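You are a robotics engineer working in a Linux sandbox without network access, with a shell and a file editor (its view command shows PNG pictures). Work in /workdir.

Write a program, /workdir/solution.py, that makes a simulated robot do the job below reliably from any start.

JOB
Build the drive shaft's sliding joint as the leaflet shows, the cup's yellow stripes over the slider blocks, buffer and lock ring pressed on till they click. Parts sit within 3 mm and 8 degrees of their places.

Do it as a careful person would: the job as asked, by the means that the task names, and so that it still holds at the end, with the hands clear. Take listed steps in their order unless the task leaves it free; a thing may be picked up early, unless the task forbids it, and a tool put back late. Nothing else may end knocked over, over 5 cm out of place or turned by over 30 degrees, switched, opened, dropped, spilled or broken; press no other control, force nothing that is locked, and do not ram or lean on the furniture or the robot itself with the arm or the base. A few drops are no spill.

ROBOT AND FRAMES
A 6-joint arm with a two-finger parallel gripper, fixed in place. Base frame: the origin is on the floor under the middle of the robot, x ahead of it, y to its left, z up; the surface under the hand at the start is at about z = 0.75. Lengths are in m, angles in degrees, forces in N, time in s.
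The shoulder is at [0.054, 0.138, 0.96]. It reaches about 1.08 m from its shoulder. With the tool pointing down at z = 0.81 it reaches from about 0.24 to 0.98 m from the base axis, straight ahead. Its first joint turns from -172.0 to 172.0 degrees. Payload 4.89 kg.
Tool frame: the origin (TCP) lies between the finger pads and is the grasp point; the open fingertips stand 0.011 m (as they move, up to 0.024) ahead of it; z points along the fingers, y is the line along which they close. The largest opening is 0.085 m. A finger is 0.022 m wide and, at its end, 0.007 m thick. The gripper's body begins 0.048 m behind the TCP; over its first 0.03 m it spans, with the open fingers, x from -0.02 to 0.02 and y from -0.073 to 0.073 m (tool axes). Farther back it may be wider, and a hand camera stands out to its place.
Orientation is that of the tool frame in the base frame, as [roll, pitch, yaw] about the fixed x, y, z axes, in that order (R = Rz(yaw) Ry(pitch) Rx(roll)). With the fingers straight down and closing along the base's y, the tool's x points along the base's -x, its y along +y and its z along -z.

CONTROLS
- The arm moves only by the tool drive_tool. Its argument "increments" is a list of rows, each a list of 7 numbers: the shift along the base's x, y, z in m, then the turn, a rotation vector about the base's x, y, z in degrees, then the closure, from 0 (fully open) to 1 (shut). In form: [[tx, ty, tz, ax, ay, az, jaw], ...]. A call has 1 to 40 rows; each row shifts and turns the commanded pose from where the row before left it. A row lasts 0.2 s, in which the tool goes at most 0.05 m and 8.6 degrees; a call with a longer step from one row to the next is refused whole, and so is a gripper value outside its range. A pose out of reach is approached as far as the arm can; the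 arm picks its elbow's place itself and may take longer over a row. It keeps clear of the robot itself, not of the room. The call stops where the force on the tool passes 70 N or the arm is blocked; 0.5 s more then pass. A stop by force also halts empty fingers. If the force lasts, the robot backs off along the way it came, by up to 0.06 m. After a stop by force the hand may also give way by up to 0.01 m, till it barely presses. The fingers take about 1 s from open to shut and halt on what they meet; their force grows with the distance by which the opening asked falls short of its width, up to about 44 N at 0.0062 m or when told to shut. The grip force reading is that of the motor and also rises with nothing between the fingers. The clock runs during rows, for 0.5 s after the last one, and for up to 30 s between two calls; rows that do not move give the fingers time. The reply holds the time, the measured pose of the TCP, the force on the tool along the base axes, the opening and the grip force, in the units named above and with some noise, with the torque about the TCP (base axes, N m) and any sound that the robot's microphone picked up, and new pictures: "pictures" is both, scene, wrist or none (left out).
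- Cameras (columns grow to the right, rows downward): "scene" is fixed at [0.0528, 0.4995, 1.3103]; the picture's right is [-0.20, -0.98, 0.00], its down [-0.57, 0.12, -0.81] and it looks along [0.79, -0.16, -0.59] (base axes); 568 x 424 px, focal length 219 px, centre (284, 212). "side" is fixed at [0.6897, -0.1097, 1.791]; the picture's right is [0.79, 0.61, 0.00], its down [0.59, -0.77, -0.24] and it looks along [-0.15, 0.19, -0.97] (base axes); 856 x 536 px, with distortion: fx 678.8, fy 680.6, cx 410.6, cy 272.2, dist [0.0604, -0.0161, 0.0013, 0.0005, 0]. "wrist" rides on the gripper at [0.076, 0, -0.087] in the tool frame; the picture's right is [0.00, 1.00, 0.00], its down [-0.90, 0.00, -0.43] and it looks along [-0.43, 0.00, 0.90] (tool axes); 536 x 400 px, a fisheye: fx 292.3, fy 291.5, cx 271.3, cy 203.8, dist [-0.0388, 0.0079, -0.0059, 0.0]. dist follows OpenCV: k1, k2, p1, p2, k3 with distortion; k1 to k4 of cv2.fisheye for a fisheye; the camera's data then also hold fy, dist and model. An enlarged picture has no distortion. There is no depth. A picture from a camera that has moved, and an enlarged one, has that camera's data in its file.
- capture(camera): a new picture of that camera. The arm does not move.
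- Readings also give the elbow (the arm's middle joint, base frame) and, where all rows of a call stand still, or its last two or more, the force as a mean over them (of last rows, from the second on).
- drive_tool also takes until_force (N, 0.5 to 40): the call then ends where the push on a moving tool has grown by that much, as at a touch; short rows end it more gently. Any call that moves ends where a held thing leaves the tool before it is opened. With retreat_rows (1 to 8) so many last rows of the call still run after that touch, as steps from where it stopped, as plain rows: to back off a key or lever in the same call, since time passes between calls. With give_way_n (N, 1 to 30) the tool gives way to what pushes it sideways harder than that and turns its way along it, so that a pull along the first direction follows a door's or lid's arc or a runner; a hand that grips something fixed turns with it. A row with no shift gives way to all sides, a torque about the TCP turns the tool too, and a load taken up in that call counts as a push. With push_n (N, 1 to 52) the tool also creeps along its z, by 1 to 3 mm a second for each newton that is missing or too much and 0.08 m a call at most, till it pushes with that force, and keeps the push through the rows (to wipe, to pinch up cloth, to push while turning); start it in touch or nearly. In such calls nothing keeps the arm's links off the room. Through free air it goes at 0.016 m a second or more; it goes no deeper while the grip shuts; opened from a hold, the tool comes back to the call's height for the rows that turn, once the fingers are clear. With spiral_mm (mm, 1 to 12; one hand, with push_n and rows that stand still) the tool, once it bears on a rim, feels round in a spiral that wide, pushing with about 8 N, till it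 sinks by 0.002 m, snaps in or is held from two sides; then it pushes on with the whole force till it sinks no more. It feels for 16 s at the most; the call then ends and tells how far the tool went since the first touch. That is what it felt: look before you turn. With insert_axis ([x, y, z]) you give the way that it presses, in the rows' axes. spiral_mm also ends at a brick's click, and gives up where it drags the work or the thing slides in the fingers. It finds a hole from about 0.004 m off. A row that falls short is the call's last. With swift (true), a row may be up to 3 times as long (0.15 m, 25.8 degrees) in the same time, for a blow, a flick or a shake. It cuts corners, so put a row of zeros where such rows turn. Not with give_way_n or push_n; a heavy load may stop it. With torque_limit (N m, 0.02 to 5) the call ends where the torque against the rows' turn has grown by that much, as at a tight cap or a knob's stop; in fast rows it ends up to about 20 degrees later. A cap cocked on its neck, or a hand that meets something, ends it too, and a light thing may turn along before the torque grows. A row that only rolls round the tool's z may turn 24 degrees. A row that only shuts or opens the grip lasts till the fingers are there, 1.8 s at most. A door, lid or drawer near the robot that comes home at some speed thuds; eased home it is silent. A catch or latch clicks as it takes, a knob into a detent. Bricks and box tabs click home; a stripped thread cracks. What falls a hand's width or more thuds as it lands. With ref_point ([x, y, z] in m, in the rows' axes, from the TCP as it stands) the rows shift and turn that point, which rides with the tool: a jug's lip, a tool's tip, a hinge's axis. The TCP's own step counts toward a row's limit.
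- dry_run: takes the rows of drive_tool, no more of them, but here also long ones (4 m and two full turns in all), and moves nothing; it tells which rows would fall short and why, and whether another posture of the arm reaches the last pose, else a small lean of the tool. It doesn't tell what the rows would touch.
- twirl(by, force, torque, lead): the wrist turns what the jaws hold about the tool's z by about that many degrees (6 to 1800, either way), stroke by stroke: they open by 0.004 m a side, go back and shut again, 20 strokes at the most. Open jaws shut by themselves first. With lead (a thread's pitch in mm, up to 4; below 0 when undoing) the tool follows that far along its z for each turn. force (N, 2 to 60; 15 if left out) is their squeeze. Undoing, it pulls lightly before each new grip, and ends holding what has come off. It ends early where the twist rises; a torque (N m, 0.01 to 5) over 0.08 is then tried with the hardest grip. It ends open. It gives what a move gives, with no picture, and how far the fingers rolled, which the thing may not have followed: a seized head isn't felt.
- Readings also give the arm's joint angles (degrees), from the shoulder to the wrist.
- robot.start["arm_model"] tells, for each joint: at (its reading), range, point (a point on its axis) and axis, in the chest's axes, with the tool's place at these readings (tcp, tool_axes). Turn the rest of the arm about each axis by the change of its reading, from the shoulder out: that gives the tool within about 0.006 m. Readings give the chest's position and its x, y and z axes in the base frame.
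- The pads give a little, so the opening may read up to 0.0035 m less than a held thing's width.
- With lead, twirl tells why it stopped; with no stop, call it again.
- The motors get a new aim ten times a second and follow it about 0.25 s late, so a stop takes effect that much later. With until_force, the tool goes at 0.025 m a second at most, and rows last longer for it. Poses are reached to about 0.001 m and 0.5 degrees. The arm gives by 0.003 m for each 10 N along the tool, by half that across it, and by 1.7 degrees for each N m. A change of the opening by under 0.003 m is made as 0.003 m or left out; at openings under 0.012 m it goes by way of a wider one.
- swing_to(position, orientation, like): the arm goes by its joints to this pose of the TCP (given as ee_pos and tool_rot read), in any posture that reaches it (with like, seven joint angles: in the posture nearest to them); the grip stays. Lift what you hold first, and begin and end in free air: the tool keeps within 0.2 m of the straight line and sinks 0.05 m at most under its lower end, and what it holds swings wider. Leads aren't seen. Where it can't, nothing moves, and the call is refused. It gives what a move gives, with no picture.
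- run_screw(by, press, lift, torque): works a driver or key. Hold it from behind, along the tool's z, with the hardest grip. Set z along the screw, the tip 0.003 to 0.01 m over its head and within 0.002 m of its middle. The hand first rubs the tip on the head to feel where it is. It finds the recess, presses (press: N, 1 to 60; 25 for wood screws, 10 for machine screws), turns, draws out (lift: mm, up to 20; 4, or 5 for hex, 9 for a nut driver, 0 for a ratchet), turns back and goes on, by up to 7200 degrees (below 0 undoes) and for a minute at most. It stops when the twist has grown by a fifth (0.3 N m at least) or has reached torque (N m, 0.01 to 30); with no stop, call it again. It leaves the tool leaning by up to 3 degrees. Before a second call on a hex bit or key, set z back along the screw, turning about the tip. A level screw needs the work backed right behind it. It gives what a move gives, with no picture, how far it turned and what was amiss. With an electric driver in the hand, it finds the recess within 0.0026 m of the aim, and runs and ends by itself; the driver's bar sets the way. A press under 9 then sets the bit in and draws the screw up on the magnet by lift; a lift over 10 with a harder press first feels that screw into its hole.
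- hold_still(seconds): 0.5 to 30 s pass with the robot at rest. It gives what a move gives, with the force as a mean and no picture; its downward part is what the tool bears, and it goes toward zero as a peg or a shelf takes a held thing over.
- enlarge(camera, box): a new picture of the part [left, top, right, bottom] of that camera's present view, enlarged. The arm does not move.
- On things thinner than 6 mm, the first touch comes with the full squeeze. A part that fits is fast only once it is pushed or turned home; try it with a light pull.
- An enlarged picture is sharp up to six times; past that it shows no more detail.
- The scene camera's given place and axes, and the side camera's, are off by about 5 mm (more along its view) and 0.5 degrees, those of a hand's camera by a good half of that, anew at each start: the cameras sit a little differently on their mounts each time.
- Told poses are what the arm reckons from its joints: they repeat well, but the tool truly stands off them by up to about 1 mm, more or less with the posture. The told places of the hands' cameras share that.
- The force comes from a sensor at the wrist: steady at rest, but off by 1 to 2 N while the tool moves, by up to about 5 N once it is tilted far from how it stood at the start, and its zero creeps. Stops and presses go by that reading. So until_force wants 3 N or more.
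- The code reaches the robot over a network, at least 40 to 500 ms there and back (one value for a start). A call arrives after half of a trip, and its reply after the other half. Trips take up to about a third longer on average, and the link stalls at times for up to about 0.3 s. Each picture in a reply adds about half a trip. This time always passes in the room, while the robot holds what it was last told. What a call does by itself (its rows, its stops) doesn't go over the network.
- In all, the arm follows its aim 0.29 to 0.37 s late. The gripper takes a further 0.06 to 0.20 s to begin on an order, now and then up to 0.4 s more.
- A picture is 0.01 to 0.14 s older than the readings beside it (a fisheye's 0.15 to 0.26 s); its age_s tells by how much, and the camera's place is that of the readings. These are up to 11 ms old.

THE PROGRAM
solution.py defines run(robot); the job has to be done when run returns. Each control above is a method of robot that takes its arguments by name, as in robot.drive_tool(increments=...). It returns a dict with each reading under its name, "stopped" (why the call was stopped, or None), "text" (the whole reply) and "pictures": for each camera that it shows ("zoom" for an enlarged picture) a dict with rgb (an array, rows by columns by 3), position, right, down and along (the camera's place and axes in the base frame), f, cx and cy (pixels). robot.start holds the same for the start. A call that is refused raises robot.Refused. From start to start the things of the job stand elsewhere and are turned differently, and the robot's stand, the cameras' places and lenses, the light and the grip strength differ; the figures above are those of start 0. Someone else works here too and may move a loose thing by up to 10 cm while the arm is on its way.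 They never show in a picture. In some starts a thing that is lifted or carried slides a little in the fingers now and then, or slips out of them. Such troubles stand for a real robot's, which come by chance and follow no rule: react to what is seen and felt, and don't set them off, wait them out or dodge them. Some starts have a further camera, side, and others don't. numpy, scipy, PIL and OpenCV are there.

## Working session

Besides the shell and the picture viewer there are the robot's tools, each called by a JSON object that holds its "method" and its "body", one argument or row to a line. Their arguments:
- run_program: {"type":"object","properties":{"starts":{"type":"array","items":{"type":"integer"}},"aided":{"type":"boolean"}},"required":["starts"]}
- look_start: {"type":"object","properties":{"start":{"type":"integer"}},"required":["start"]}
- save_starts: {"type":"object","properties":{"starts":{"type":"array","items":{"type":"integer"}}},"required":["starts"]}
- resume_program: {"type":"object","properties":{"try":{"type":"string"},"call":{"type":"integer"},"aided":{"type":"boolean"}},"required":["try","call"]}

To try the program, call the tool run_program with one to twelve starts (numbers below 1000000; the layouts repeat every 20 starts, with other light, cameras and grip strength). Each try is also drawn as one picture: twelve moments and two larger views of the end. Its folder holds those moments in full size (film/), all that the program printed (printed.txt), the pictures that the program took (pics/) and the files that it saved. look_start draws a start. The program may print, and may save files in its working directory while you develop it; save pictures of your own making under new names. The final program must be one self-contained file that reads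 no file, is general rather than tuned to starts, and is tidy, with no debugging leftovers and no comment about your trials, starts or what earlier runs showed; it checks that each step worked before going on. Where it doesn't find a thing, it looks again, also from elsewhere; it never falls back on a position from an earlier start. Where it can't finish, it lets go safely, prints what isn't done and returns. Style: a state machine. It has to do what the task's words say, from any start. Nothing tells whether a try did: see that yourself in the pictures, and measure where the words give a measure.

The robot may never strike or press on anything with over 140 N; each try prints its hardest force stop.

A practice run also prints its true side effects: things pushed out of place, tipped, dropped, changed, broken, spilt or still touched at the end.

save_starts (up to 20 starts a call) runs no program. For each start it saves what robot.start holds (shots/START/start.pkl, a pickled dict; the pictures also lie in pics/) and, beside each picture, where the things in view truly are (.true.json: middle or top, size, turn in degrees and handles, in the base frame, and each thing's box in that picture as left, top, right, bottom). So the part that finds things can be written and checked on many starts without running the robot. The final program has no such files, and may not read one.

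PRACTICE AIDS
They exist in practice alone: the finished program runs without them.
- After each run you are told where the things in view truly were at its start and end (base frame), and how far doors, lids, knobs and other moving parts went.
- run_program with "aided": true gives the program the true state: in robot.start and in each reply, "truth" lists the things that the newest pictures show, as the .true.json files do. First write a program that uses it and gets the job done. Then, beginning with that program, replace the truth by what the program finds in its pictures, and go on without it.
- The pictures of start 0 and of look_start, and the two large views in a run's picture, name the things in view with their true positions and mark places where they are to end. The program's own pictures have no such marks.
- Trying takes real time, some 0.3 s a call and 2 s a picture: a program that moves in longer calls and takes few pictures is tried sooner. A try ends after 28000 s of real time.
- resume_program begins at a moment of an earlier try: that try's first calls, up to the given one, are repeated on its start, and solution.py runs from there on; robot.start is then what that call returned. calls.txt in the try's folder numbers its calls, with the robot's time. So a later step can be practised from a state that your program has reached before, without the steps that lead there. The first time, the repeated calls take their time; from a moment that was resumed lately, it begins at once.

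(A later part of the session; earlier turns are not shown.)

```bash
cd /workdir && sed -n 1,420p src/e_job.py
```

```text
# ---------------------------------------------------------------- the job

PLATE_MARK = Mark("red", 10, 90, length=124)
TABLE_GUESS = 0.75
STIFFNESS = 2.4 / MM
PIN_HALF = 20 * MM
BLOCK_LIP = np.array([0, 5.2, 4]) * MM
OVER_BLOCKS = 130.3 * MM
HOVER = 60 * MM
NUDGES = np.array([(0, 0), (0, 0), (0, 1), (0, -1), (1, 0), (-1, 0), (0, 2), (0, -2)]) * 1.2 * MM
MOST_SETBACKS, MOST_GRASPS = 8, 12

# How far a guess may be off in a fit: three shifts and three turns.
ON_BENCH = (3 * MM, 3 * MM, 0.4 * MM, 0.002, 0.002, 0.12)
FALLEN = (3 * MM, 3 * MM, 1.5 * MM, 0.08, 0.08, 0.12)
HELD_FAST = (1.5 * MM, 0.7 * MM, 0.05 * MM, 0.002, 0.002, 0.002)
HELD_LOOSELY = (2 * MM, 0.7 * MM, 3 * MM, 0.002, 0.08, 0.002)
ON_SHAFT = (0.5 * MM, 0.5 * MM, 2 * MM, 0.01, 0.01, 0.001)
PERCHED = (2 * MM, 2 * MM, 2 * MM, 0.08, 0.08, 0.001)
ON_PIN = (0.5 * MM, 2 * MM, 0.3 * MM, 0.01, 0.08, 0.03)


class Seat:
    """Where a round part's foot goes, in millimetres above the bench.

    entry: where it is still clear of everything; caught: from where on it is guided; home: its
    place. press: the opening with which the fingertips push it home, if it has to be pushed.
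    """

    def __init__(self, entry, caught, home, push=8, press=None, clicks=False):
        self.entry, self.caught, self.home = np.array([entry, caught, home]) * MM
        self.push, self.press, self.clicks = push, press and press * MM, clicks


class Job:
    """The state machine: each state is a method that returns the next one."""

    def __init__(self, robot):
        self.arm = Arm(robot)
        self.eye = Eye(self.arm)
        boot = Part("boot", BOOT, Mark("black", 30, 50, gap=10), 59, 34, squeeze=9, soft=True,
                    falls=(67, 180), waist=39, proof=0.42)
        pin = Lying("cross pin", PIN, Mark("steel", 12, 7, length=38), 10, 0.6, stand=10,
                    falls=(72,), ahead=26, proof=0.43)
        left, right = (Lying(f"{side} slider block", BLOCK, Mark("brass", 10, 14), 17, 2,
                             falls=(0,), ahead=5, proof=0.68) for side in ("left", "right"))
        buffer = Part("buffer", BUFFER, Mark("orange", 9, 19), 20, 2, soft=True, falls=(90, 180), waist=5.5)
        cup = Cup("cup", CUP, Mark("steel", 56, 46, gap=8), 52, 30, pitches=(0, 18),
                  falls=(90,), waist=34, proof=0.48)
        band = Part("band", BAND, Mark("thin", 6, 63, hole=56), 61, 1.5, squeeze=4,
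                    pitches=(-35,), proof_on_shaft=0.75)
        bearing = Part("bearing", BEARING, Mark("blue", 12, 38, hole=26), 42, 2)
        ring = Part("lock ring", RING, Mark("brass", 12, 32, gap=12), 28, 0.6, stand=12, falls=(12, 28))
        self.parts = [boot, pin, left, right, buffer, cup, band, bearing, ring]
        self.pin, self.cup, self.ring, self.sides = pin, cup, ring, {left: 1, right: -1}
        self.seats = {boot: Seat(140, 59, 55.5, push=5),
                      buffer: Seat(140, 136, 132.8, press=2, clicks=True),
                      cup: Seat(145, 99.5, 97),
                      band: Seat(177, 99, 96, push=4),
                      bearing: Seat(177, 164.5, 154.7, push=12, press=22),
                      ring: Seat(177, 173, 167.2, push=10, press=18.5, clicks=True)}
        self.todo = list(self.parts)
        self.fixture = self.bench = self.axis = None
        self.overviews = []
        self.pin_offset = self.block_line = None
        self.grasp = self.held = None
        self.held_share = 0.0
        self.unloaded = np.zeros(3)
        self.grasps_tried = []
        self.setbacks = self.misses = 0
        self.problem = None

    @property
    def part(self):
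        return self.todo[0]

    @property
    def assembly_top(self):
        return max(pose.out(shape.corners)[:, 2].max() for shape, pose in self.assembly()) - self.bench.table

    @property
    def left_at_shaft(self):
        """Whether the part was near the shaft when it was last seen or held."""
        place = self.part.last_place
        return place is not None and np.linalg.norm((place - self.axis)[:2]) < 45 * MM

    def run(self, state):
        while state:
            try:
                state = state()
            except (Setback, self.arm.robot.Refused) as trouble:
                self.setbacks += 1
                self.problem = trouble
                state = self.recover if self.setbacks <= MOST_SETBACKS else self.give_up
            except Impasse as trouble:
                self.problem = trouble
                state = self.give_up

    # ---- states: getting to know the bench

    def find_fixture(self):
        """Spots the red plate in the fixed camera's picture, else from the hand, and looks closer."""
        arm = self.arm
        scene = Overview(View(arm.robot.capture(camera="scene")["pictures"]["scene"]))
        hints = [place for _, place, _ in scene.spot(PLATE_MARK, TABLE_GUESS, [0.5, 0], 0.7, 3)]
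        hints += [arm.pivot * [1, 1, 0] + 0.58 * level(angle * DEG) + EZ * TABLE_GUESS for angle in (0, -40, 40)]
        arm.grip(FULL_OPENING)
        for hint in hints:
            arm.move(arm.within_reach(viewpoint(hint, arm.outward(hint), 0, 0.42, 12 * DEG)))
            for _, place, angle in Overview(self.eye.whole()).spot(PLATE_MARK, TABLE_GUESS, hint, 0.3, 2):
                yaw = arm.outward(place) + wrap(angle + math.pi / 2 - arm.outward(place), math.pi)
                guesses = [Pose([*place[:2], TABLE_GUESS], turn(EZ * (yaw + k * DEG))) for k in (0, -6, 6)]
                pose, share = fit_pose([self.eye.zoom(place, 0.24)], PLATE, guesses,
                                       (0.01, 0.01, 0.005, 0.001, 0.001, 0.1), search=15 * MM)
                if share > 0.55:
                    self.fixture = Pose(pose.p, turn(EZ * heading(pose.R[:, 0])))
                    return self.calibrate
        raise Setback("the fixture was not found")

    def calibrate(self):
        """Fits the fixture's place and the camera's mount to views from all round and one touch."""
        arm, eye, rough = self.arm, self.eye, self.fixture
        views = []
        for yaw, pitch, distance, above in [(0, 0, 0.2, 20), (0, 25, 0.2, 0), (-90, 25, 0.2, 0), (-90, 0, 0.16, 0),
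                                            (0, 0, 0.16, 0), (90, 0, 0.16, 0), (90, 25, 0.2, 0)]:
            arm.move(viewpoint(rough.out(SHAFT.middle), self.yaw(yaw), pitch * DEG, distance, above * DEG))
            views += [(eye.zoom(rough.out(EZ * 0.03), 0.2), PLATE), (eye.zoom(rough.out(SHAFT.middle), 0.06), SHAFT)]
        values = np.array([*rough.p, self.yaw(), *eye.mount])
        spread = np.array([0.01, 0.01, 1e-5, 0.05, 0.004, 0.004, 0.004, 0.006, 0.006, 0.006])

        def refine(shapes, reaches):
            def scene(x):
                trial = values + x * spread
                pose = Pose(trial[:3], turn(EZ * trial[3]))
                for view, _ in views:
                    view.remount(trial[4:])
                return [(view, shape, pose, [(SHAFT, pose)]) for view, shape in views if shape in shapes]
            x, shares = adjust(scene, len(spread), reaches)
            values[:] += x * spread
            return np.mean(shares)

        refine([PLATE], (22, 14, 8, 5, 3))
        arm.move(Pose([*values[:2], values[2] + SPIGOT_TOP + 40 * MM], hand_axes(self.yaw())))
        arm.grip(2 * MM)
        values[2] = self.touch_down(35 * MM) - tip_reach(arm.opening) - SPIGOT_TOP
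        arm.shift(EZ * 30 * MM)
        arm.grip(FULL_OPENING)
        refine([PLATE], (14, 8, 5, 3))
        if refine([PLATE, SHAFT], (7, 5, 3, 2, 2)) < 0.5:
            raise Setback("the fixture could not be measured")
        eye.mount = values[4:]
        self.fixture = Pose(values[:3], turn(EZ * values[3]))
        self.axis = self.fixture.p
        self.bench = Bench(self.fixture, self.parts)
        self.setbacks = 0
        return self.take_stock

    def take_stock(self):
        """Surveys the bench and finds the parts, so that the hand can keep clear of them."""
        self.survey()
        for part in self.todo:
            self.search(part, self.overviews)
        return self.locate

    # ---- states: taking a part

    def locate(self):
        """Makes sure that the next part's place is known: looks near where it last was, then all over."""
        part = self.part
        if part.pose is None and part.last_place is not None:
            self.search(part, [self.overlook(part.last_place - 0.1 * self.fixture.R[:, 0])])
        for shift in (0.0, 0.12):
            if part.pose is None:
                self.survey(shift)
                self.search(part, self.overviews)
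                part.fallen |= part.pose is None
        if part.pose is None:
            return self.look_for_perch
        if part in self.sides and self.pin_offset is None:
            return self.ready_pin
        return self.line_up if part is self.cup and self.block_line is None else self.approach

    def approach(self):
        """Hovers over the part and looks at it, till the grasp that it calls for stays the same."""
        arm, part = self.arm, self.part
        if len(self.grasps_tried) >= MOST_GRASPS:
            raise Impasse(f"no good grip was had on the {part.name}")
        self.grasp = self.best_grasp()
        for _ in range(3):
            self.hover()
            if not self.examine(part, part.middle, 10 * MM):
                part.pose = None
                raise Setback(f"the {part.name} is not where it was")
            self.grasp = self.best_grasp()
            if np.linalg.norm(turn_vector(self.grasp.R @ arm.pose.R.T)) < 15 * DEG:
                return self.pick
        self.hover()
        return self.pick

    def pick(self):
        """Goes down to the part, watching that it stays, and grips it."""
        arm, part, grasp = self.arm, self.part, self.grasp
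        arm.place(arm.within_reach(grasp.shifted(EZ * HOVER)))
        self.grasps_tried.append(grasp)
        for goal in (grasp.p + EZ * (part.shape.span / 2 + 5 * MM), grasp.p):
            arm.feel(goal - arm.pose.p, 5, step=4 * MM)
            if arm.pose.p[2] > goal[2] + (3 if part.steady else 7) * MM:
                part.pose = None
                raise Setback(f"something is in the way at the {part.name}")
            self.confirm_unmoved()
        arm.grip(grasp.width - part.squeeze)
        if not arm.holds() or arm.opening > grasp.width + 2 * MM:
            part.pose, part.fallen = None, True
            raise Setback(f"the fingers missed the {part.name}")
        ready = part.steady and not grasp.detour
        self.held = part.in_fingers(arm.pose) if ready else part.centred(arm.pose, part.pose.R)
        part.pose, part.inverted, arm.clicks = None, part.inverted and not part.steady, 0
        if not ready:
            return self.set_down
        self.measure_held(fresh=True)
        if part in self.seats:
            return self.seat_cup if part is self.cup else self.seat_part
        return self.insert_pin if part is self.pin else self.hang_block

    def set_down(self):
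        """Stands the held part on a bare piece of the bench, from where it is taken afresh."""
        arm, part, bench = self.arm, self.part, self.bench
        width, pitch = self.grasp.width, self.grasp.release_pitch
        points, middle = self.body(width + FINGER_ROOM), self.held.out(part.shape.middle)
        handy, poses = arm.handy(arm.pose.p), []
        cramped = [tried.p for tried in self.grasps_tried if tried.detour]
        for spot in bench.free_spots(handy, part.shape.span / 2 + 30 * MM, cramped)[:60:2]:
            for yaw in np.arange(0, 360, 30) * DEG:
                axes = hand_axes(yaw, pitch)
                height = bench.table + 12 * MM - (points @ axes[2]).min()
                poses.append(Grasp([*(spot - axes @ middle)[:2], height], axes, width, pitch))
        if not poses:
            raise Impasse(f"there is no room to set the {part.name} down")

        def penalty(pose):
            """It should be near, and a part left on its side is best righted with its foot away from the arm."""
            outward = np.dot(pose.R @ self.held.R[:, 2], level(arm.outward(pose.p)))
            return 5 * np.linalg.norm((pose.p - handy)[:2]) + 2 * outward * self.grasp.detour

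        self.travel(self.roomiest(poses, penalty))
        self.advance(-EZ, 24 * MM, 6)
        self.let_go(50 * MM)
        part.fallen = True
        return self.locate

    # ---- states: fitting a part

    def seat_part(self):
        """Lowers a round part over the shaft; where it meets a rim, tries a little to the side."""
        arm, part, seat = self.arm, self.part, self.seats[self.part]
        self.travel(self.upright_over(seat.entry + 12 * MM))
        for _ in range(5):
            self.measure_held()
            nudge = [*NUDGES[self.misses % len(NUDGES)], 0]
            arm.place(self.upright_over(seat.entry + 4 * MM).shifted(nudge), self.held.p)
            if self.lower(self.held.p, seat.home - 2 * MM, seat.push) < seat.caught:
                self.let_go(max(part.shape.top, self.assembly_top - seat.home) + 10 * MM)
                return self.press_home if seat.press and not arm.clicks else self.check
            self.misses += 1
            arm.move(self.upright_over(seat.entry + 12 * MM), step=10 * MM)
        raise Setback(f"the {part.name} would not go on")

    def press_home(self):
        """Pushes the part down with the fingertips till it clicks or is at its stop."""
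        arm, part, seat = self.arm, self.part, self.seats[self.part]
        start = max(self.assembly_top, seat.caught + part.shape.top) + 4 * MM
        yaw = arm.outward(self.axis) + wrap(self.setbacks * 60 * DEG, math.pi)
        above = Pose(self.axis + EZ * (start + tip_reach(seat.press)), hand_axes(yaw))
        self.travel(above.shifted(EZ * 10 * MM))
        arm.grip(seat.press)
        arm.place(above)
        tips, floor = EZ * tip_reach(seat.press), seat.home + part.shape.top - 2.5 * MM
        height = self.lower(tips, floor, 30) - part.shape.top
        if not arm.clicks and (seat.clicks or height > seat.home + 0.7 * MM):
            height = self.lower(tips, floor, 52, self.unloaded) - part.shape.top
        at_stop = height < seat.home + 0.7 * MM and (arm.force - self.unloaded)[2] > 20
        self.unload()
        arm.shift(EZ * 25 * MM)
        if seat.clicks and not arm.clicks:
            if not at_stop:
                raise Setback(f"the {part.name} did not click")
            if part is self.ring and part.fallen:
                # Both faces of the ring look alike, but it clicks only one way up.
                part.pose, part.inverted = self.home_of(part), True
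                return self.take_off
        return self.check

    def insert_pin(self):
        """Pushes the pin in from the left, till a little more of it stands out there."""
        arm = self.arm

        def tool(offset, aside=0.0, up=0.0):
            place = self.fixture.out([aside, offset, HOLE_HEIGHT + up])
            return Pose(place, lying(self.yaw(-90))) @ self.held.inverse()

        clear, goal = SHAFT_RADIUS + PIN_HALF + 3 * MM, 1 * MM
        self.travel(tool(clear + 45 * MM))
        for _ in range(5):
            arm.move(tool(clear + 3 * MM), step=10 * MM)
            self.measure_held()
            arm.place(tool(clear, *NUDGES[self.misses % len(NUDGES)]), self.held.out(EZ * PIN_HALF))
            self.advance(-self.fixture.R[:, 1], clear - goal, 9)
            if self.fixture.into(self.carried().p)[1] < goal + 1.5 * MM:
                self.let_go(35 * MM)
                return self.check
            self.misses += 1
        arm.move(tool(clear + 3 * MM), step=10 * MM)
        raise Setback("the cross pin would not go in")

    def ready_pin(self):
        """Has the pin stand well out of the shaft on the next block's side, and notes how far."""
        side, home = self.sides[self.part], self.home_of(self.pin)
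        for _ in range(3):
            pose = self.find_on_shaft(self.pin, [home.shifted(self.fixture.R[:, 1] * k * MM) for k in (-6, 0, 6)])
            if pose is not None and side * self.fixture.into(pose.p)[1] > -1.3 * MM:
                self.pin_offset = self.fixture.into(pose.p)[1]
                return self.approach
            self.pinch_pin(44 * MM, side * 3 * MM)
        raise Setback("the cross pin does not stand out of the shaft")

    def hang_block(self):
        """Hooks the tilted block over the pin's end, rights it and slides it on.

        The pin is loose in the shaft. Pressed sideways it binds there, so it stays where it is.
        """
        arm, side = self.arm, self.sides[self.part]
        out, across = side * self.fixture.R[:, 1], self.fixture.R[:, 0]
        upright, lean = lying(heading(-out)), np.cross(out, EZ) * 22 * DEG
        end = PIN_HALF + side * self.pin_offset

        def tool(distance, up, tilt):
            lip = self.fixture.out(EZ * (HOLE_HEIGHT + 4.5 * MM + up)) + out * distance
            return Pose(lip, turn(tilt) @ upright) @ Pose(-BLOCK_LIP) @ self.held.inverse()

        self.travel(Pose(self.fixture.out(EZ * (SPIGOT_TOP + 15 * MM)), upright) @ self.held.inverse())
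        self.measure_held()
        self.touch_down(16 * MM)
        gap = self.fixture.into(self.carried().p)[2] - self.part.width / 2 - SPIGOT_TOP
        self.held = self.held.shifted(-arm.pose.R.T @ EZ * gap)
        arm.shift(EZ * 6 * MM)
        self.measure_held(fresh=True)
        lip, unloaded_upright = self.held.out(BLOCK_LIP), arm.force
        arm.move(tool(end + 8 * MM, 30 * MM, 0 * lean), tool(end + 6 * MM, 2 * MM, lean), step=15 * MM)
        arm.place(tool(end + 2 * MM, 1.5 * MM, lean), lip)
        self.unloaded, self.pin_offset = arm.force, None
        arm.shift(-out * 6 * MM, step=2 * MM)
        arm.shift(-EZ * 2 * MM, step=1 * MM)
        hooked = self.bear(-EZ, 3.8, 4)
        arm.drive([arm.aim.turned(-lean * k / 6, arm.aim.out(lip)) for k in range(1, 7)], settle=3)
        self.unloaded = unloaded_upright
        arm.shift((2 * across + EZ - out) * MM, step=3 * MM)
        self.bear(EZ, -1, 4)
        if hooked and self.bear(across, 2.2, 3):
            arm.shift(-out * (np.dot(arm.pose.out(lip) - self.fixture.p, out) - SHAFT_RADIUS + MM), step=1 * MM)
            if self.pin_fills_block():
                self.let_go(30 * MM)
                return self.close_up
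        self.back_off(out * 14 * MM)
        raise Setback(f"the {self.part.name} missed the pin")

    def close_up(self):
        """Pushes the pin and the blocks up to their places; a first block leaves more pin for the second."""
        self.pinch_pin(*((44 * MM, -3 * MM) if self.sides.get(self.part) == 1 else (39 * MM, 0)))
        return self.check

    def line_up(self):
        """Has the blocks stand square and close to the shaft, and notes the line on which they lie."""
        places, rolls = self.measure_blocks()
        for _ in range(2):
            rolled = {side: roll for side, roll in rolls.items() if abs(roll) > 3 * DEG}
            if not rolled and max(abs(place[1]) for place in places.values()) < 17.2 * MM:
                break
            for side, roll in rolled.items():
                self.square_block(side, roll)
            self.pinch_pin(39 * MM, 0)
            places, rolls = self.measure_blocks()
        self.block_line = self.yaw(90 + np.clip(heading(places[1] - places[-1]) / DEG - 90, -2.5, 2.5))
        return self.approach

    def seat_cup(self):
        """Feels for the shaft's middle with the cup's bore, then lowers the cup's slot over the blocks."""
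        arm, seat = self.arm, self.seats[self.cup]
        self.travel(self.upright_over(seat.entry + 12 * MM))
        self.measure_held()
        foot = self.held.p
        arm.place(self.upright_over(seat.entry + 4 * MM), foot)
        if self.lower(foot, OVER_BLOCKS + 3 * MM, 3) < OVER_BLOCKS + 5 * MM:
            arm.place(self.upright_over(OVER_BLOCKS), foot)
            across, touches = level(self.block_line - math.pi / 2), []
            for distance in (3 * MM, -6 * MM):
                arm.shift(across * distance, step=2 * MM)
                touches.append(np.dot(self.carried().p - self.axis, across))
            arm.shift(across * 3 * MM, step=2 * MM)
            arm.trim(foot, self.axis + EZ * OVER_BLOCKS + across * np.mean(touches), across)
            arm.shift(-EZ * 4 * MM, step=1 * MM)
            if self.lower(foot, seat.home - 2 * MM, 4, self.unloaded) < seat.caught:
                self.let_go(CUP.top + 10 * MM)
                return self.check
        self.block_line = None
        self.back_off(EZ * 30 * MM)
        raise Setback("the cup would not go on")

    def check(self):
        """Looks whether the part sits in its place."""
        part = self.part
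        pose = self.find_on_shaft(part, [self.home_of(part)])
        if pose is None or not self.is_home(pose):
            raise Setback(f"the {part.name} is not in its place")
        if part is self.cup:
            self.axis = np.array([*pose.out(EZ * CUP.top)[:2], self.bench.table])
        part.pose = self.home_of(part)
        self.todo.pop(0)
        self.setbacks, self.misses, self.grasps_tried = 0, 0, []
```

```bash
cd /workdir && sed -n 420,840p src/e_job.py
```

```text
        self.setbacks, self.misses, self.grasps_tried = 0, 0, []
        return self.locate if self.todo else self.finish

    # ---- states: setbacks and the end

    def recover(self):
        """Gets clear and takes the step up again from wherever the part is now."""
        arm, part = self.arm, self.part
        arm.rest()
        if self.held is not None and arm.holds():
            self.back_off(EZ * 5 * MM)
            return self.set_down
        if self.held is not None:
            part.last_place, part.fallen, self.held = self.carried().p, True, None
        arm.grip(max(arm.opening, self.grasp.width if self.grasp else 0) + 8 * MM)
        self.back_off(EZ * 50 * MM)
        if self.bench is None:
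            return self.find_fixture
        return self.look_at_shaft if part.pose is None and self.left_at_shaft else self.locate

    def look_at_shaft(self):
        """Goes on with a part that has stayed on the shaft, at its place or short of it."""
        part, home, seat = self.part, self.home_of(self.part), self.seats.get(self.part)
        way = EZ if seat else self.fixture.R[:, 1] * self.sides.get(part, 1)
        distances = np.arange(0, seat.entry - seat.home if seat else 22 * MM, 7 * MM)
        part.pose = self.find_on_shaft(part, [home.shifted(way * distance) for distance in distances])
        if part.pose is None:
            part.fallen = True
            return self.locate
        return self.carry_on

    def look_for_perch(self):
        """Looks whether a part that is nowhere on the bench hangs askew on the assembly."""
        part = self.part
        if part in self.seats and self.left_at_shaft:
            part.pose = self.find_on_shaft(part, self.perches(), PERCHED, proof=0.65)
        if part.pose is None:
            raise Impasse(f"the {part.name} was not found")
        return self.carry_on

    def carry_on(self):
        """Chooses how to go on with a part that shows on the shaft."""
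        part, seat = self.part, self.seats.get(self.part)
        if not seat or seat.press and part.askew < 12 * DEG:
            part.pose = None
            return self.press_home if seat else self.close_up
        if self.is_home(part.pose):
            part.pose = None
            return self.check
        return self.take_off

    def take_off(self):
        """Goes for a part on the shaft, to set it down and begin with it afresh."""
        self.part.steady, self.block_line = False, None
        self.grasp = self.best_grasp()
        self.hover()
        return self.pick

    def give_up(self):
        """Sets down what is held, gets clear and tells what is left to do."""
        try:
            if self.held is not None and self.arm.holds():
                self.set_down()
            self.back_off(EZ * 80 * MM)
        except (Setback, Impasse, self.arm.robot.Refused):
            pass
        print(f"Stopped: {self.problem}. Not fitted: {', '.join(part.name for part in self.todo)}.")

    def finish(self):
        self.back_off(EZ * 60 * MM)
        print("The sliding joint is assembled.")

    # ---- looking at the bench

    def yaw(self, degrees=0):
        """A heading, given in the fixture's frame."""
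        return heading(self.fixture.R[:, 0]) + degrees * DEG

    def overlook(self, place):
        """An overview with the camera high above this place."""
        axes = hand_axes(self.yaw())
        camera = np.array([*place[:2], self.bench.table + 0.42])
        self.open_to(FULL_OPENING)
        self.travel(self.arm.within_reach(Pose(camera - axes @ CAMERA_AT, axes)))
        return Overview(self.eye.whole())

    def survey(self, shift=0.0):
        self.overviews = [self.overlook(self.fixture.out([x - shift / 2, way * (y + shift), 0]))
                          for x, way in [(-0.24, 1), (-0.06, -1), (0.12, 1)] for y in (-0.32, 0, 0.32)]
        self.bench.carve(self.overviews)
        for part in self.todo:
            if part.pose is not None:
                self.bench.account_for(part)

    def search(self, part, overviews):
        """Looks closely at the likeliest places of a part till one of them proves right."""
        arm, bench = self.arm, self.bench
        hints = [(score, place) for overview in overviews for score, place, _ in overview.spot(
            part.mark, bench.table, overview.view.camera.p + 0.1 * self.fixture.R[:, 0], 0.3)]
        if part.last_place is not None:
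            last = np.array([*part.last_place[:2], bench.table + part.mark.height])
            hints = [(score / (1 + np.linalg.norm(place - last) / 0.15), place) for score, place in hints]
            hints.append((0.15, last))
        ruled_out, looks = [other.middle for other in self.todo if other.pose is not None], 0
        for _, place in sorted(hints, key=lambda hint: -hint[0]):
            if (looks == 6 or any(np.linalg.norm((place - other)[:2]) < 14 * MM for other in ruled_out)
                    or np.linalg.norm((place - self.axis)[:2]) < 35 * MM or bench.at(bench.from_edge, place) < 0.09):
                continue
            looks += 1
            ruled_out.append(place)
            self.travel(arm.within_reach(viewpoint(place, arm.outward(place), 0, 0.33, 4 * DEG)))
            if self.examine(part, place, (26 if part.fallen else 16) * MM):
                return

    def fingers(self, view):
        return [(Fingers(self.arm.opening), view.tool)]

    def examine(self, part, place, search):
        """Fits the ways in which a part may rest to an enlarged picture. Tells whether it is there."""
        bench, shape = self.bench, part.shape
        view = self.eye.zoom(place, shape.span + 2 * search + 10 * MM)
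        floors, tilts, clear = {0.0, part.stand}, [part.attitude], True
        if part.fallen:
            clear = bench.bare_around(part, place, shape.span / 2 + 5 * MM)
            floors, tilts = [0.0] if clear else np.arange(0, 13, 4) * MM, [part.attitude, *part.falls]
        fits = []
        for floor, tilt in itertools.product(floors, tilts):
            plain = tilt == part.attitude
            pose, share = fit_pose([view], shape, part.resting(place, bench.table + floor, tilt),
                                   ON_BENCH if plain else FALLEN, search=search, screens=self.fingers(view))
            merit = share + 0.08 * (plain and floor == (0 if part.fallen else part.stand))
            as_before = part.pose is not None and np.linalg.norm(pose.out(shape.middle) - part.middle) < 2.5 * MM
            fits.append((merit + 0.15 * as_before, merit, pose, plain))
        _, merit, pose, plain = max(fits, key=lambda fit: fit[0])
        if merit < part.proof + 0.08:
            return False
        part.seen(view, pose)
        part.steady, part.last_place = plain and clear, part.middle
        bench.account_for(part)
        return True

    def confirm_unmoved(self):
        part = self.part
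        if part.steady:
            view = self.eye.zoom(part.middle, part.shape.span + 18 * MM)
            pose, share = fit_pose([view], part.shape, [part.pose], ON_BENCH, search=4 * MM, screens=self.fingers(view))
            if share < 0.35 or np.linalg.norm(pose.p - part.pose.p) > 2.5 * MM:
                part.pose = None
                raise Setback(f"the {part.name} has moved")

    # ---- looking at the hand and the assembly

    def carried(self):
        return self.arm.pose @ self.held

    def measure_held(self, fresh=False):
        """Measures how the part sits in the fingers.

        fresh: its height and tilt are known; this look is the one that later ones are compared with.
        A big part that has slid since is measured anew; a small one has to be taken afresh.
        """
        part, shape = self.part, self.part.gripped_shape(self.arm.opening)
        view = self.eye.zoom(self.carried().out(shape.middle), shape.span + 20 * MM)
        guess, axes, screens = view.tool @ self.held, view.tool.R, self.fingers(view)
        pose, share = fit_pose([view], shape, [guess], HELD_FAST, axes, 3 * MM, screens)
        slid = not fresh and abs(np.dot(pose.p - guess.p, axes[:, 0])) > 0.6 * MM
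        if slid or not fresh and share < self.held_share - 0.15:
            pads = view.tool.out(EZ * 15 * MM)
            guesses = [guess.turned(axes[:, 1] * k * DEG, pads) for k in (0, -6, 6, -12, 12, -20, 20)]
            loose, loose_share = fit_pose([view], shape, guesses, HELD_LOOSELY, axes, 12 * MM, screens)
            slid |= loose_share > share + 0.15
            if slid and loose_share > share + 0.03:
                pose, share = loose, loose_share
        if share < 0.35 or slid and (shape.middle[2] < 20 * MM or angle_between(pose.R[:, 2], guess.R[:, 2]) > 6 * DEG):
            raise Setback(f"the {part.name} does not sit well in the fingers")
        if part is self.cup:
            stripe = part.stripe(view, pose)
            if stripe is None:
                raise Setback("no stripe shows on the cup")
            pose = pose @ Pose(R=turn(EZ * stripe))
        if fresh or slid:
            self.held, self.held_share = view.tool.inverse() @ pose, share
            self.held.p[1] -= self.held.out(shape.middle)[1]

    def pin_fills_block(self):
        """Tells whether steel shows in the middle of the held block's bore, and not its brass wall."""
        view = self.eye.zoom(self.carried().p, 40 * MM)
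        patch = np.array([[[x, y, 0] for x in np.linspace(-1, 1, 7)] for y in np.linspace(-0.5, 0.5, 5)]) * MM

        def blueness(x, y):
            points = patch + [x * MM, y * MM, BLOCK.bottom]
            _, green, blue = view.sample(view.rgb, view.project(self.carried().out(points))).mean((0, 1)) + 2
            return blue / green

        return blueness(0, 1) > min(blueness(x, -5.5) for x in (-5.5, 5.5)) + 0.22

    def home_of(self, part):
        """The pose that a part is to have."""
        if part in self.seats:
            return Pose(self.axis + EZ * self.seats[part].home, self.fixture.R)
        offset = self.sides.get(part, 0) * (SHAFT_RADIUS + 4.3 * MM)
        return self.fixture @ Pose([0, offset, HOLE_HEIGHT - 0.4 * MM], lying(math.pi / 2))

    def is_home(self, pose):
        home, slack = self.home_of(self.part), (5 if self.part is self.pin else 2.2) * MM
        return np.linalg.norm(pose.p - home.p) < slack and angle_between(pose.R[:, 2], home.R[:, 2]) < 6 * DEG

    def assembly(self, without=None):
        """The shaft and the parts that are on it, as things that hide others."""
        fitted = [part for part in self.parts if part not in self.todo and part is not without]
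        return [(SHAFT, self.fixture), *((part.shape, self.home_of(part)) for part in fitted)]

    def perches(self):
        """The poses in which the round part comes to rest if it is lowered askew onto the assembly."""
        seat, rims, below, poses = self.seats[self.part], self.part.shape.rims[:, 0], self.assembly()[-3:], []
        for tilt, angle, aside in itertools.product((10, 25, 40), np.arange(0, 360, 20) * DEG, (0, 6, -6)):
            axes = turn(EZ * angle) @ turn(EY * tilt * DEG)
            pose = Pose(self.axis + EZ * (seat.entry + 12 * MM) + level(angle) * aside * MM, axes)
            while pose.p[2] > self.bench.table + seat.home and not any(
                    shape.contains(where.into(pose.out(rims) - 2 * MM * EZ)).any() for shape, where in below):
                pose = pose.shifted(-2 * MM * EZ)
            poses.append(pose)
        return poses

    def find_on_shaft(self, part, guesses, spread=None, proof=None):
        """Looks at the assembly. Gives the pose in which the part shows there, or None."""
        middles = np.array([guess.out(part.shape.middle) for guess in guesses])
        target = self.fixture.out(EZ * max(0.12, middles[:, 2].mean() - self.bench.table))
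        self.open_to(FULL_OPENING)
        self.travel(viewpoint(target, self.yaw(), 20 * DEG, 0.2))
        span = max(part.shape.span + 25 * MM, 70 * MM) + np.ptp(middles, axis=0).max()
        view = self.eye.zoom(middles.mean(0), span)
        pose, share = fit_pose([view], part.shape, guesses, spread or (ON_SHAFT if part in self.seats else ON_PIN),
                               self.fixture.R, 5 * MM, self.assembly(part) + self.fingers(view))
        return pose if share > (proof or part.proof_on_shaft) else None

    def measure_blocks(self):
        """For each side, the block's place in the fixture's frame and its roll about the pin."""
        middle, axes = self.fixture.out(EZ * HOLE_HEIGHT), self.fixture.R
        self.open_to(FULL_OPENING)
        self.travel(viewpoint(middle, self.yaw(), -25 * DEG, 0.18))
        from_above, places, rolls = self.eye.zoom(middle, 60 * MM), {}, {}
        for block, side in self.sides.items():
            home = self.home_of(block)
            self.travel(viewpoint(home.p, self.yaw(-90 * side), 25 * DEG, 0.19))
            guesses = [home.turned(axes[:, 1] * roll * DEG) for roll in range(-45, 45, 9)]
            pose, share = fit_pose([self.eye.zoom(home.p, 50 * MM), from_above], BLOCK, guesses, ON_PIN, axes,
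                                   3 * MM, self.assembly(block))
            if share < 0.35:
                raise Setback(f"the {block.name} does not show on the pin")
            places[side] = self.fixture.into(pose.p)
            rolls[side] = wrap(math.atan2(np.dot(pose.R[:, 1], axes[:, 0]), pose.R[2, 1]), math.pi / 2)
        return places, rolls

    # ---- moving

    def open_to(self, opening):
        """Has the empty fingers take this opening during the next move."""
        self.arm.jaw = max(0.0, 1 - opening / FULL_OPENING)

    def body(self, opening):
        """Points on the hand and on what it holds, in the tool frame."""
        points = hand_points(opening)
        return points if self.held is None else np.concatenate([points, self.held.out(self.part.shape.corners)])

    def roomiest(self, grasps, penalty):
        """The grasp that is within reach and keeps hand and wrist farthest from things."""
        arm, bench = self.arm, self.bench
        heights = bench.heights(without=self.part)
        near, far = bench.widen(heights, 3 * MM), bench.widen(heights, 12 * MM)

        def cost(grasp):
            points = np.concatenate([grasp.out(self.body(grasp.width + FINGER_ROOM)), arm.wrist_points(grasp)])
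            return (300 * bench.clash(near, points) + 10 * bench.clash(far, points) + penalty(grasp)
                    + 2 * abs(hand_pitch(grasp.R)) + 0.3 * abs(wrap(hand_yaw(grasp.R) - arm.outward(grasp.p))))

        grasps = [grasp for grasp in grasps
                  if min(arm.reach_margin(grasp.shifted(EZ * up)) for up in (0, 40 * MM)) > 0]
        if not grasps:
            raise Impasse(f"the {self.part.name} is out of reach")
        return min(grasps, key=cost)

    def best_grasp(self):
        """The roomiest grasp; one that has been tried already, or a detour, is less welcome."""
        def penalty(grasp):
            alike = [np.linalg.norm(grasp.p - tried.p) < 8 * MM
                     and np.linalg.norm(turn_vector(grasp.R @ tried.R.T)) < 25 * DEG for tried in self.grasps_tried]
            return 1.5 * sum(alike) + 3.5 * grasp.detour

        part = self.part
        return self.roomiest(part.toppling_grasps() if part.inverted and part.steady
                             else part.grasps() + part.detours(), penalty)

    def hover(self):
        self.open_to(self.grasp.width + FINGER_ROOM)
        try:
            self.travel(self.arm.within_reach(self.grasp.shifted(EZ * HOVER)))
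        except Setback:
            self.grasps_tried.append(self.grasp)
            raise

    def travel(self, goal):
        """Goes up, across and down to the goal, by feel where the map shows something in the way.

        A held part stays as low as the things on the way allow.
        """
        arm, bench, empty = self.arm, self.bench, self.held is None
        floor, step = (100 * MM, 36 * MM) if empty else (22 * MM, 15 * MM)
        heights = np.maximum(bench.widen(bench.heights(), 15 * MM), floor)
        points = self.body(max(arm.opening, arm.asked))
        way, levels = [arm.aim, *arm.line(arm.aim, goal, step)], []
        for pose in way:
            depth = bench.depths(heights, np.concatenate([pose.out(points), arm.wrist_points(pose)])).max()
            levels.append(max(min(pose.p[2] + depth, bench.table + 0.34), pose.p[2] if empty else 0))
        levels = maximum_filter1d(levels, 5)
        levels = np.minimum(np.maximum.accumulate(levels), np.maximum.accumulate(levels[::-1])[::-1])
        way = [arm.within_reach(Pose([*pose.p[:2], z], pose.R)) for pose, z in zip(way, levels)]
        depth = bench.depths(bench.widen(bench.heights(without=self.part), 3 * MM), goal.out(points)).max()
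        by_feel = min(depth, levels[-1] - goal.p[2]) if depth > 2 * MM else 0.0
        descent = arm.line(way[-1], goal.shifted(EZ * by_feel), min(step, 20 * MM))
        arm.follow([way[0], *way, way[-1], *descent], 1.25 * step)
        if by_feel > 0 and arm.feel(-EZ * by_feel, 6, step=4 * MM):
            raise Setback("something is in the way")

    def upright_over(self, height):
        """The tool pose that holds the round part upright on the axis with its foot this high."""
        axes = hand_axes(self.yaw(), self.grasp.release_pitch)
        axes = align(axes @ self.held.R[:, 2], EZ) @ axes
        if self.part is self.cup:
            axes = turn(EZ * wrap(self.block_line - heading(axes @ self.held.R[:, 0]), math.pi)) @ axes
        return Pose(self.axis + EZ * height - axes @ self.held.p, axes)

    def pinch_pin(self, opening, offset):
        """Closes the fingers along the pin to this opening, about a point this far left of the shaft."""
        place = self.fixture.out([0, offset, HOLE_HEIGHT - 8 * MM + tip_reach(opening)])
        around = Pose(place, hand_axes(self.yaw()))
        self.open_to(FULL_OPENING)
        self.travel(around.shifted(EZ * 35 * MM))
        self.arm.place(around)
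        self.arm.grip(opening)
        self.arm.grip(opening + 12 * MM)
        self.arm.shift(EZ * 35 * MM)

    def square_block(self, side, roll):
        """Grips a block that has rolled about the pin by its flats, and turns it level."""
        arm, middle = self.arm, self.fixture.out([0, side * 23.5 * MM, HOLE_HEIGHT])
        square = Pose(middle + EZ * (tip_reach(2 * BLOCK.half) - 4 * MM), hand_axes(self.yaw(-90 * side)))
        lean = self.fixture.R[:, 1] * np.clip(roll, -30 * DEG, 30 * DEG)
        leaning = square.turned(lean, middle)
        self.open_to(30 * MM)
        self.travel(leaning.shifted(-leaning.R[:, 2] * 30 * MM))
        arm.place(leaning)
        arm.grip(13 * MM)
        arm.drive([square.turned(lean * k / 8, middle) for k in range(7, -1, -1)], settle=3)
        arm.grip(26 * MM)
        arm.shift(EZ * 35 * MM)

    def touch_down(self, depth):
        """Feels down to a light touch. Gives the height of the TCP there."""
        if not self.arm.feel(-EZ * depth, 3, step=1 * MM):
            raise Setback("nothing was felt where the shaft should be")
        self.arm.rest()
        return self.arm.pose.p[2]

    def advance(self, way, distance, limit, unloaded=None):
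        """Goes along a way, yielding sideways, till that far, a click or a push of limit newtons."""
        arm = self.arm
        self.unloaded = arm.rest() if unloaded is None else unloaded
        start, clicks = arm.pose.p, arm.clicks
        for _ in range(40):
            if self.held is not None and not arm.holds():
                raise Setback(f"the {self.part.name} slipped out of the fingers")
            left = distance - np.dot(arm.pose.p - start, way)
            load = arm.force - self.unloaded
            push = -np.dot(load, way)
            if left < 0.6 * MM or push > limit or arm.clicks > clicks:
                break
            if push < 1.5 and left > 3 * MM:
                arm.feel(way * left, min(limit, 5), step=2 * MM)
                arm.shift(way * MM * bool(arm.reply["stopped"]))
            else:
                aside = load + push * way
                step = np.clip(min((limit - push) / STIFFNESS + 0.5 * MM, left + push / STIFFNESS), MM, 3 * MM)
                arm.shift(way * step + 0.6 * aside / STIFFNESS * (np.linalg.norm(aside) > 2), step=2 * MM)

    def lower(self, point, floor, limit, unloaded=None):
        """Lowers a point of the tool frame towards floor. Gives the height that it got to."""
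        self.advance(-EZ, self.arm.pose.out(point)[2] - self.bench.table - floor, limit, unloaded)
        return self.arm.pose.out(point)[2] - self.bench.table

    def bear(self, way, force, most):
        """Steps along a way, so many millimetres at most, till it pushes with this force. Tells whether it does."""
        for step in range(most + 1):
            if np.dot(self.unloaded - self.arm.force, way) > force:
                return True
            if step < most:
                self.arm.shift(way * MM)
        return False

    def unload(self):
        """Takes back the push with which the tool bears on something."""
        load = self.arm.force - self.unloaded
        if np.linalg.norm(load) > 2.5:
            self.arm.shift(0.8 * load / STIFFNESS, step=4 * MM)

    def let_go(self, rise):
        """Eases off, unless that would lift the heavy cup again, opens the fingers and rises."""
        if self.part is not self.cup:
            self.unload()
        self.arm.grip(self.grasp.width + 8 * MM)
        self.part.last_place, self.held = self.carried().out(self.part.shape.middle), None
        self.back_off(EZ * rise)

    def back_off(self, by):
        self.arm.shift(self.arm.within_reach(self.arm.aim.shifted(by)).p - self.arm.aim.p, step=15 * MM)


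def run(robot):
    job = Job(robot)
    job.run(job.find_fixture)
```

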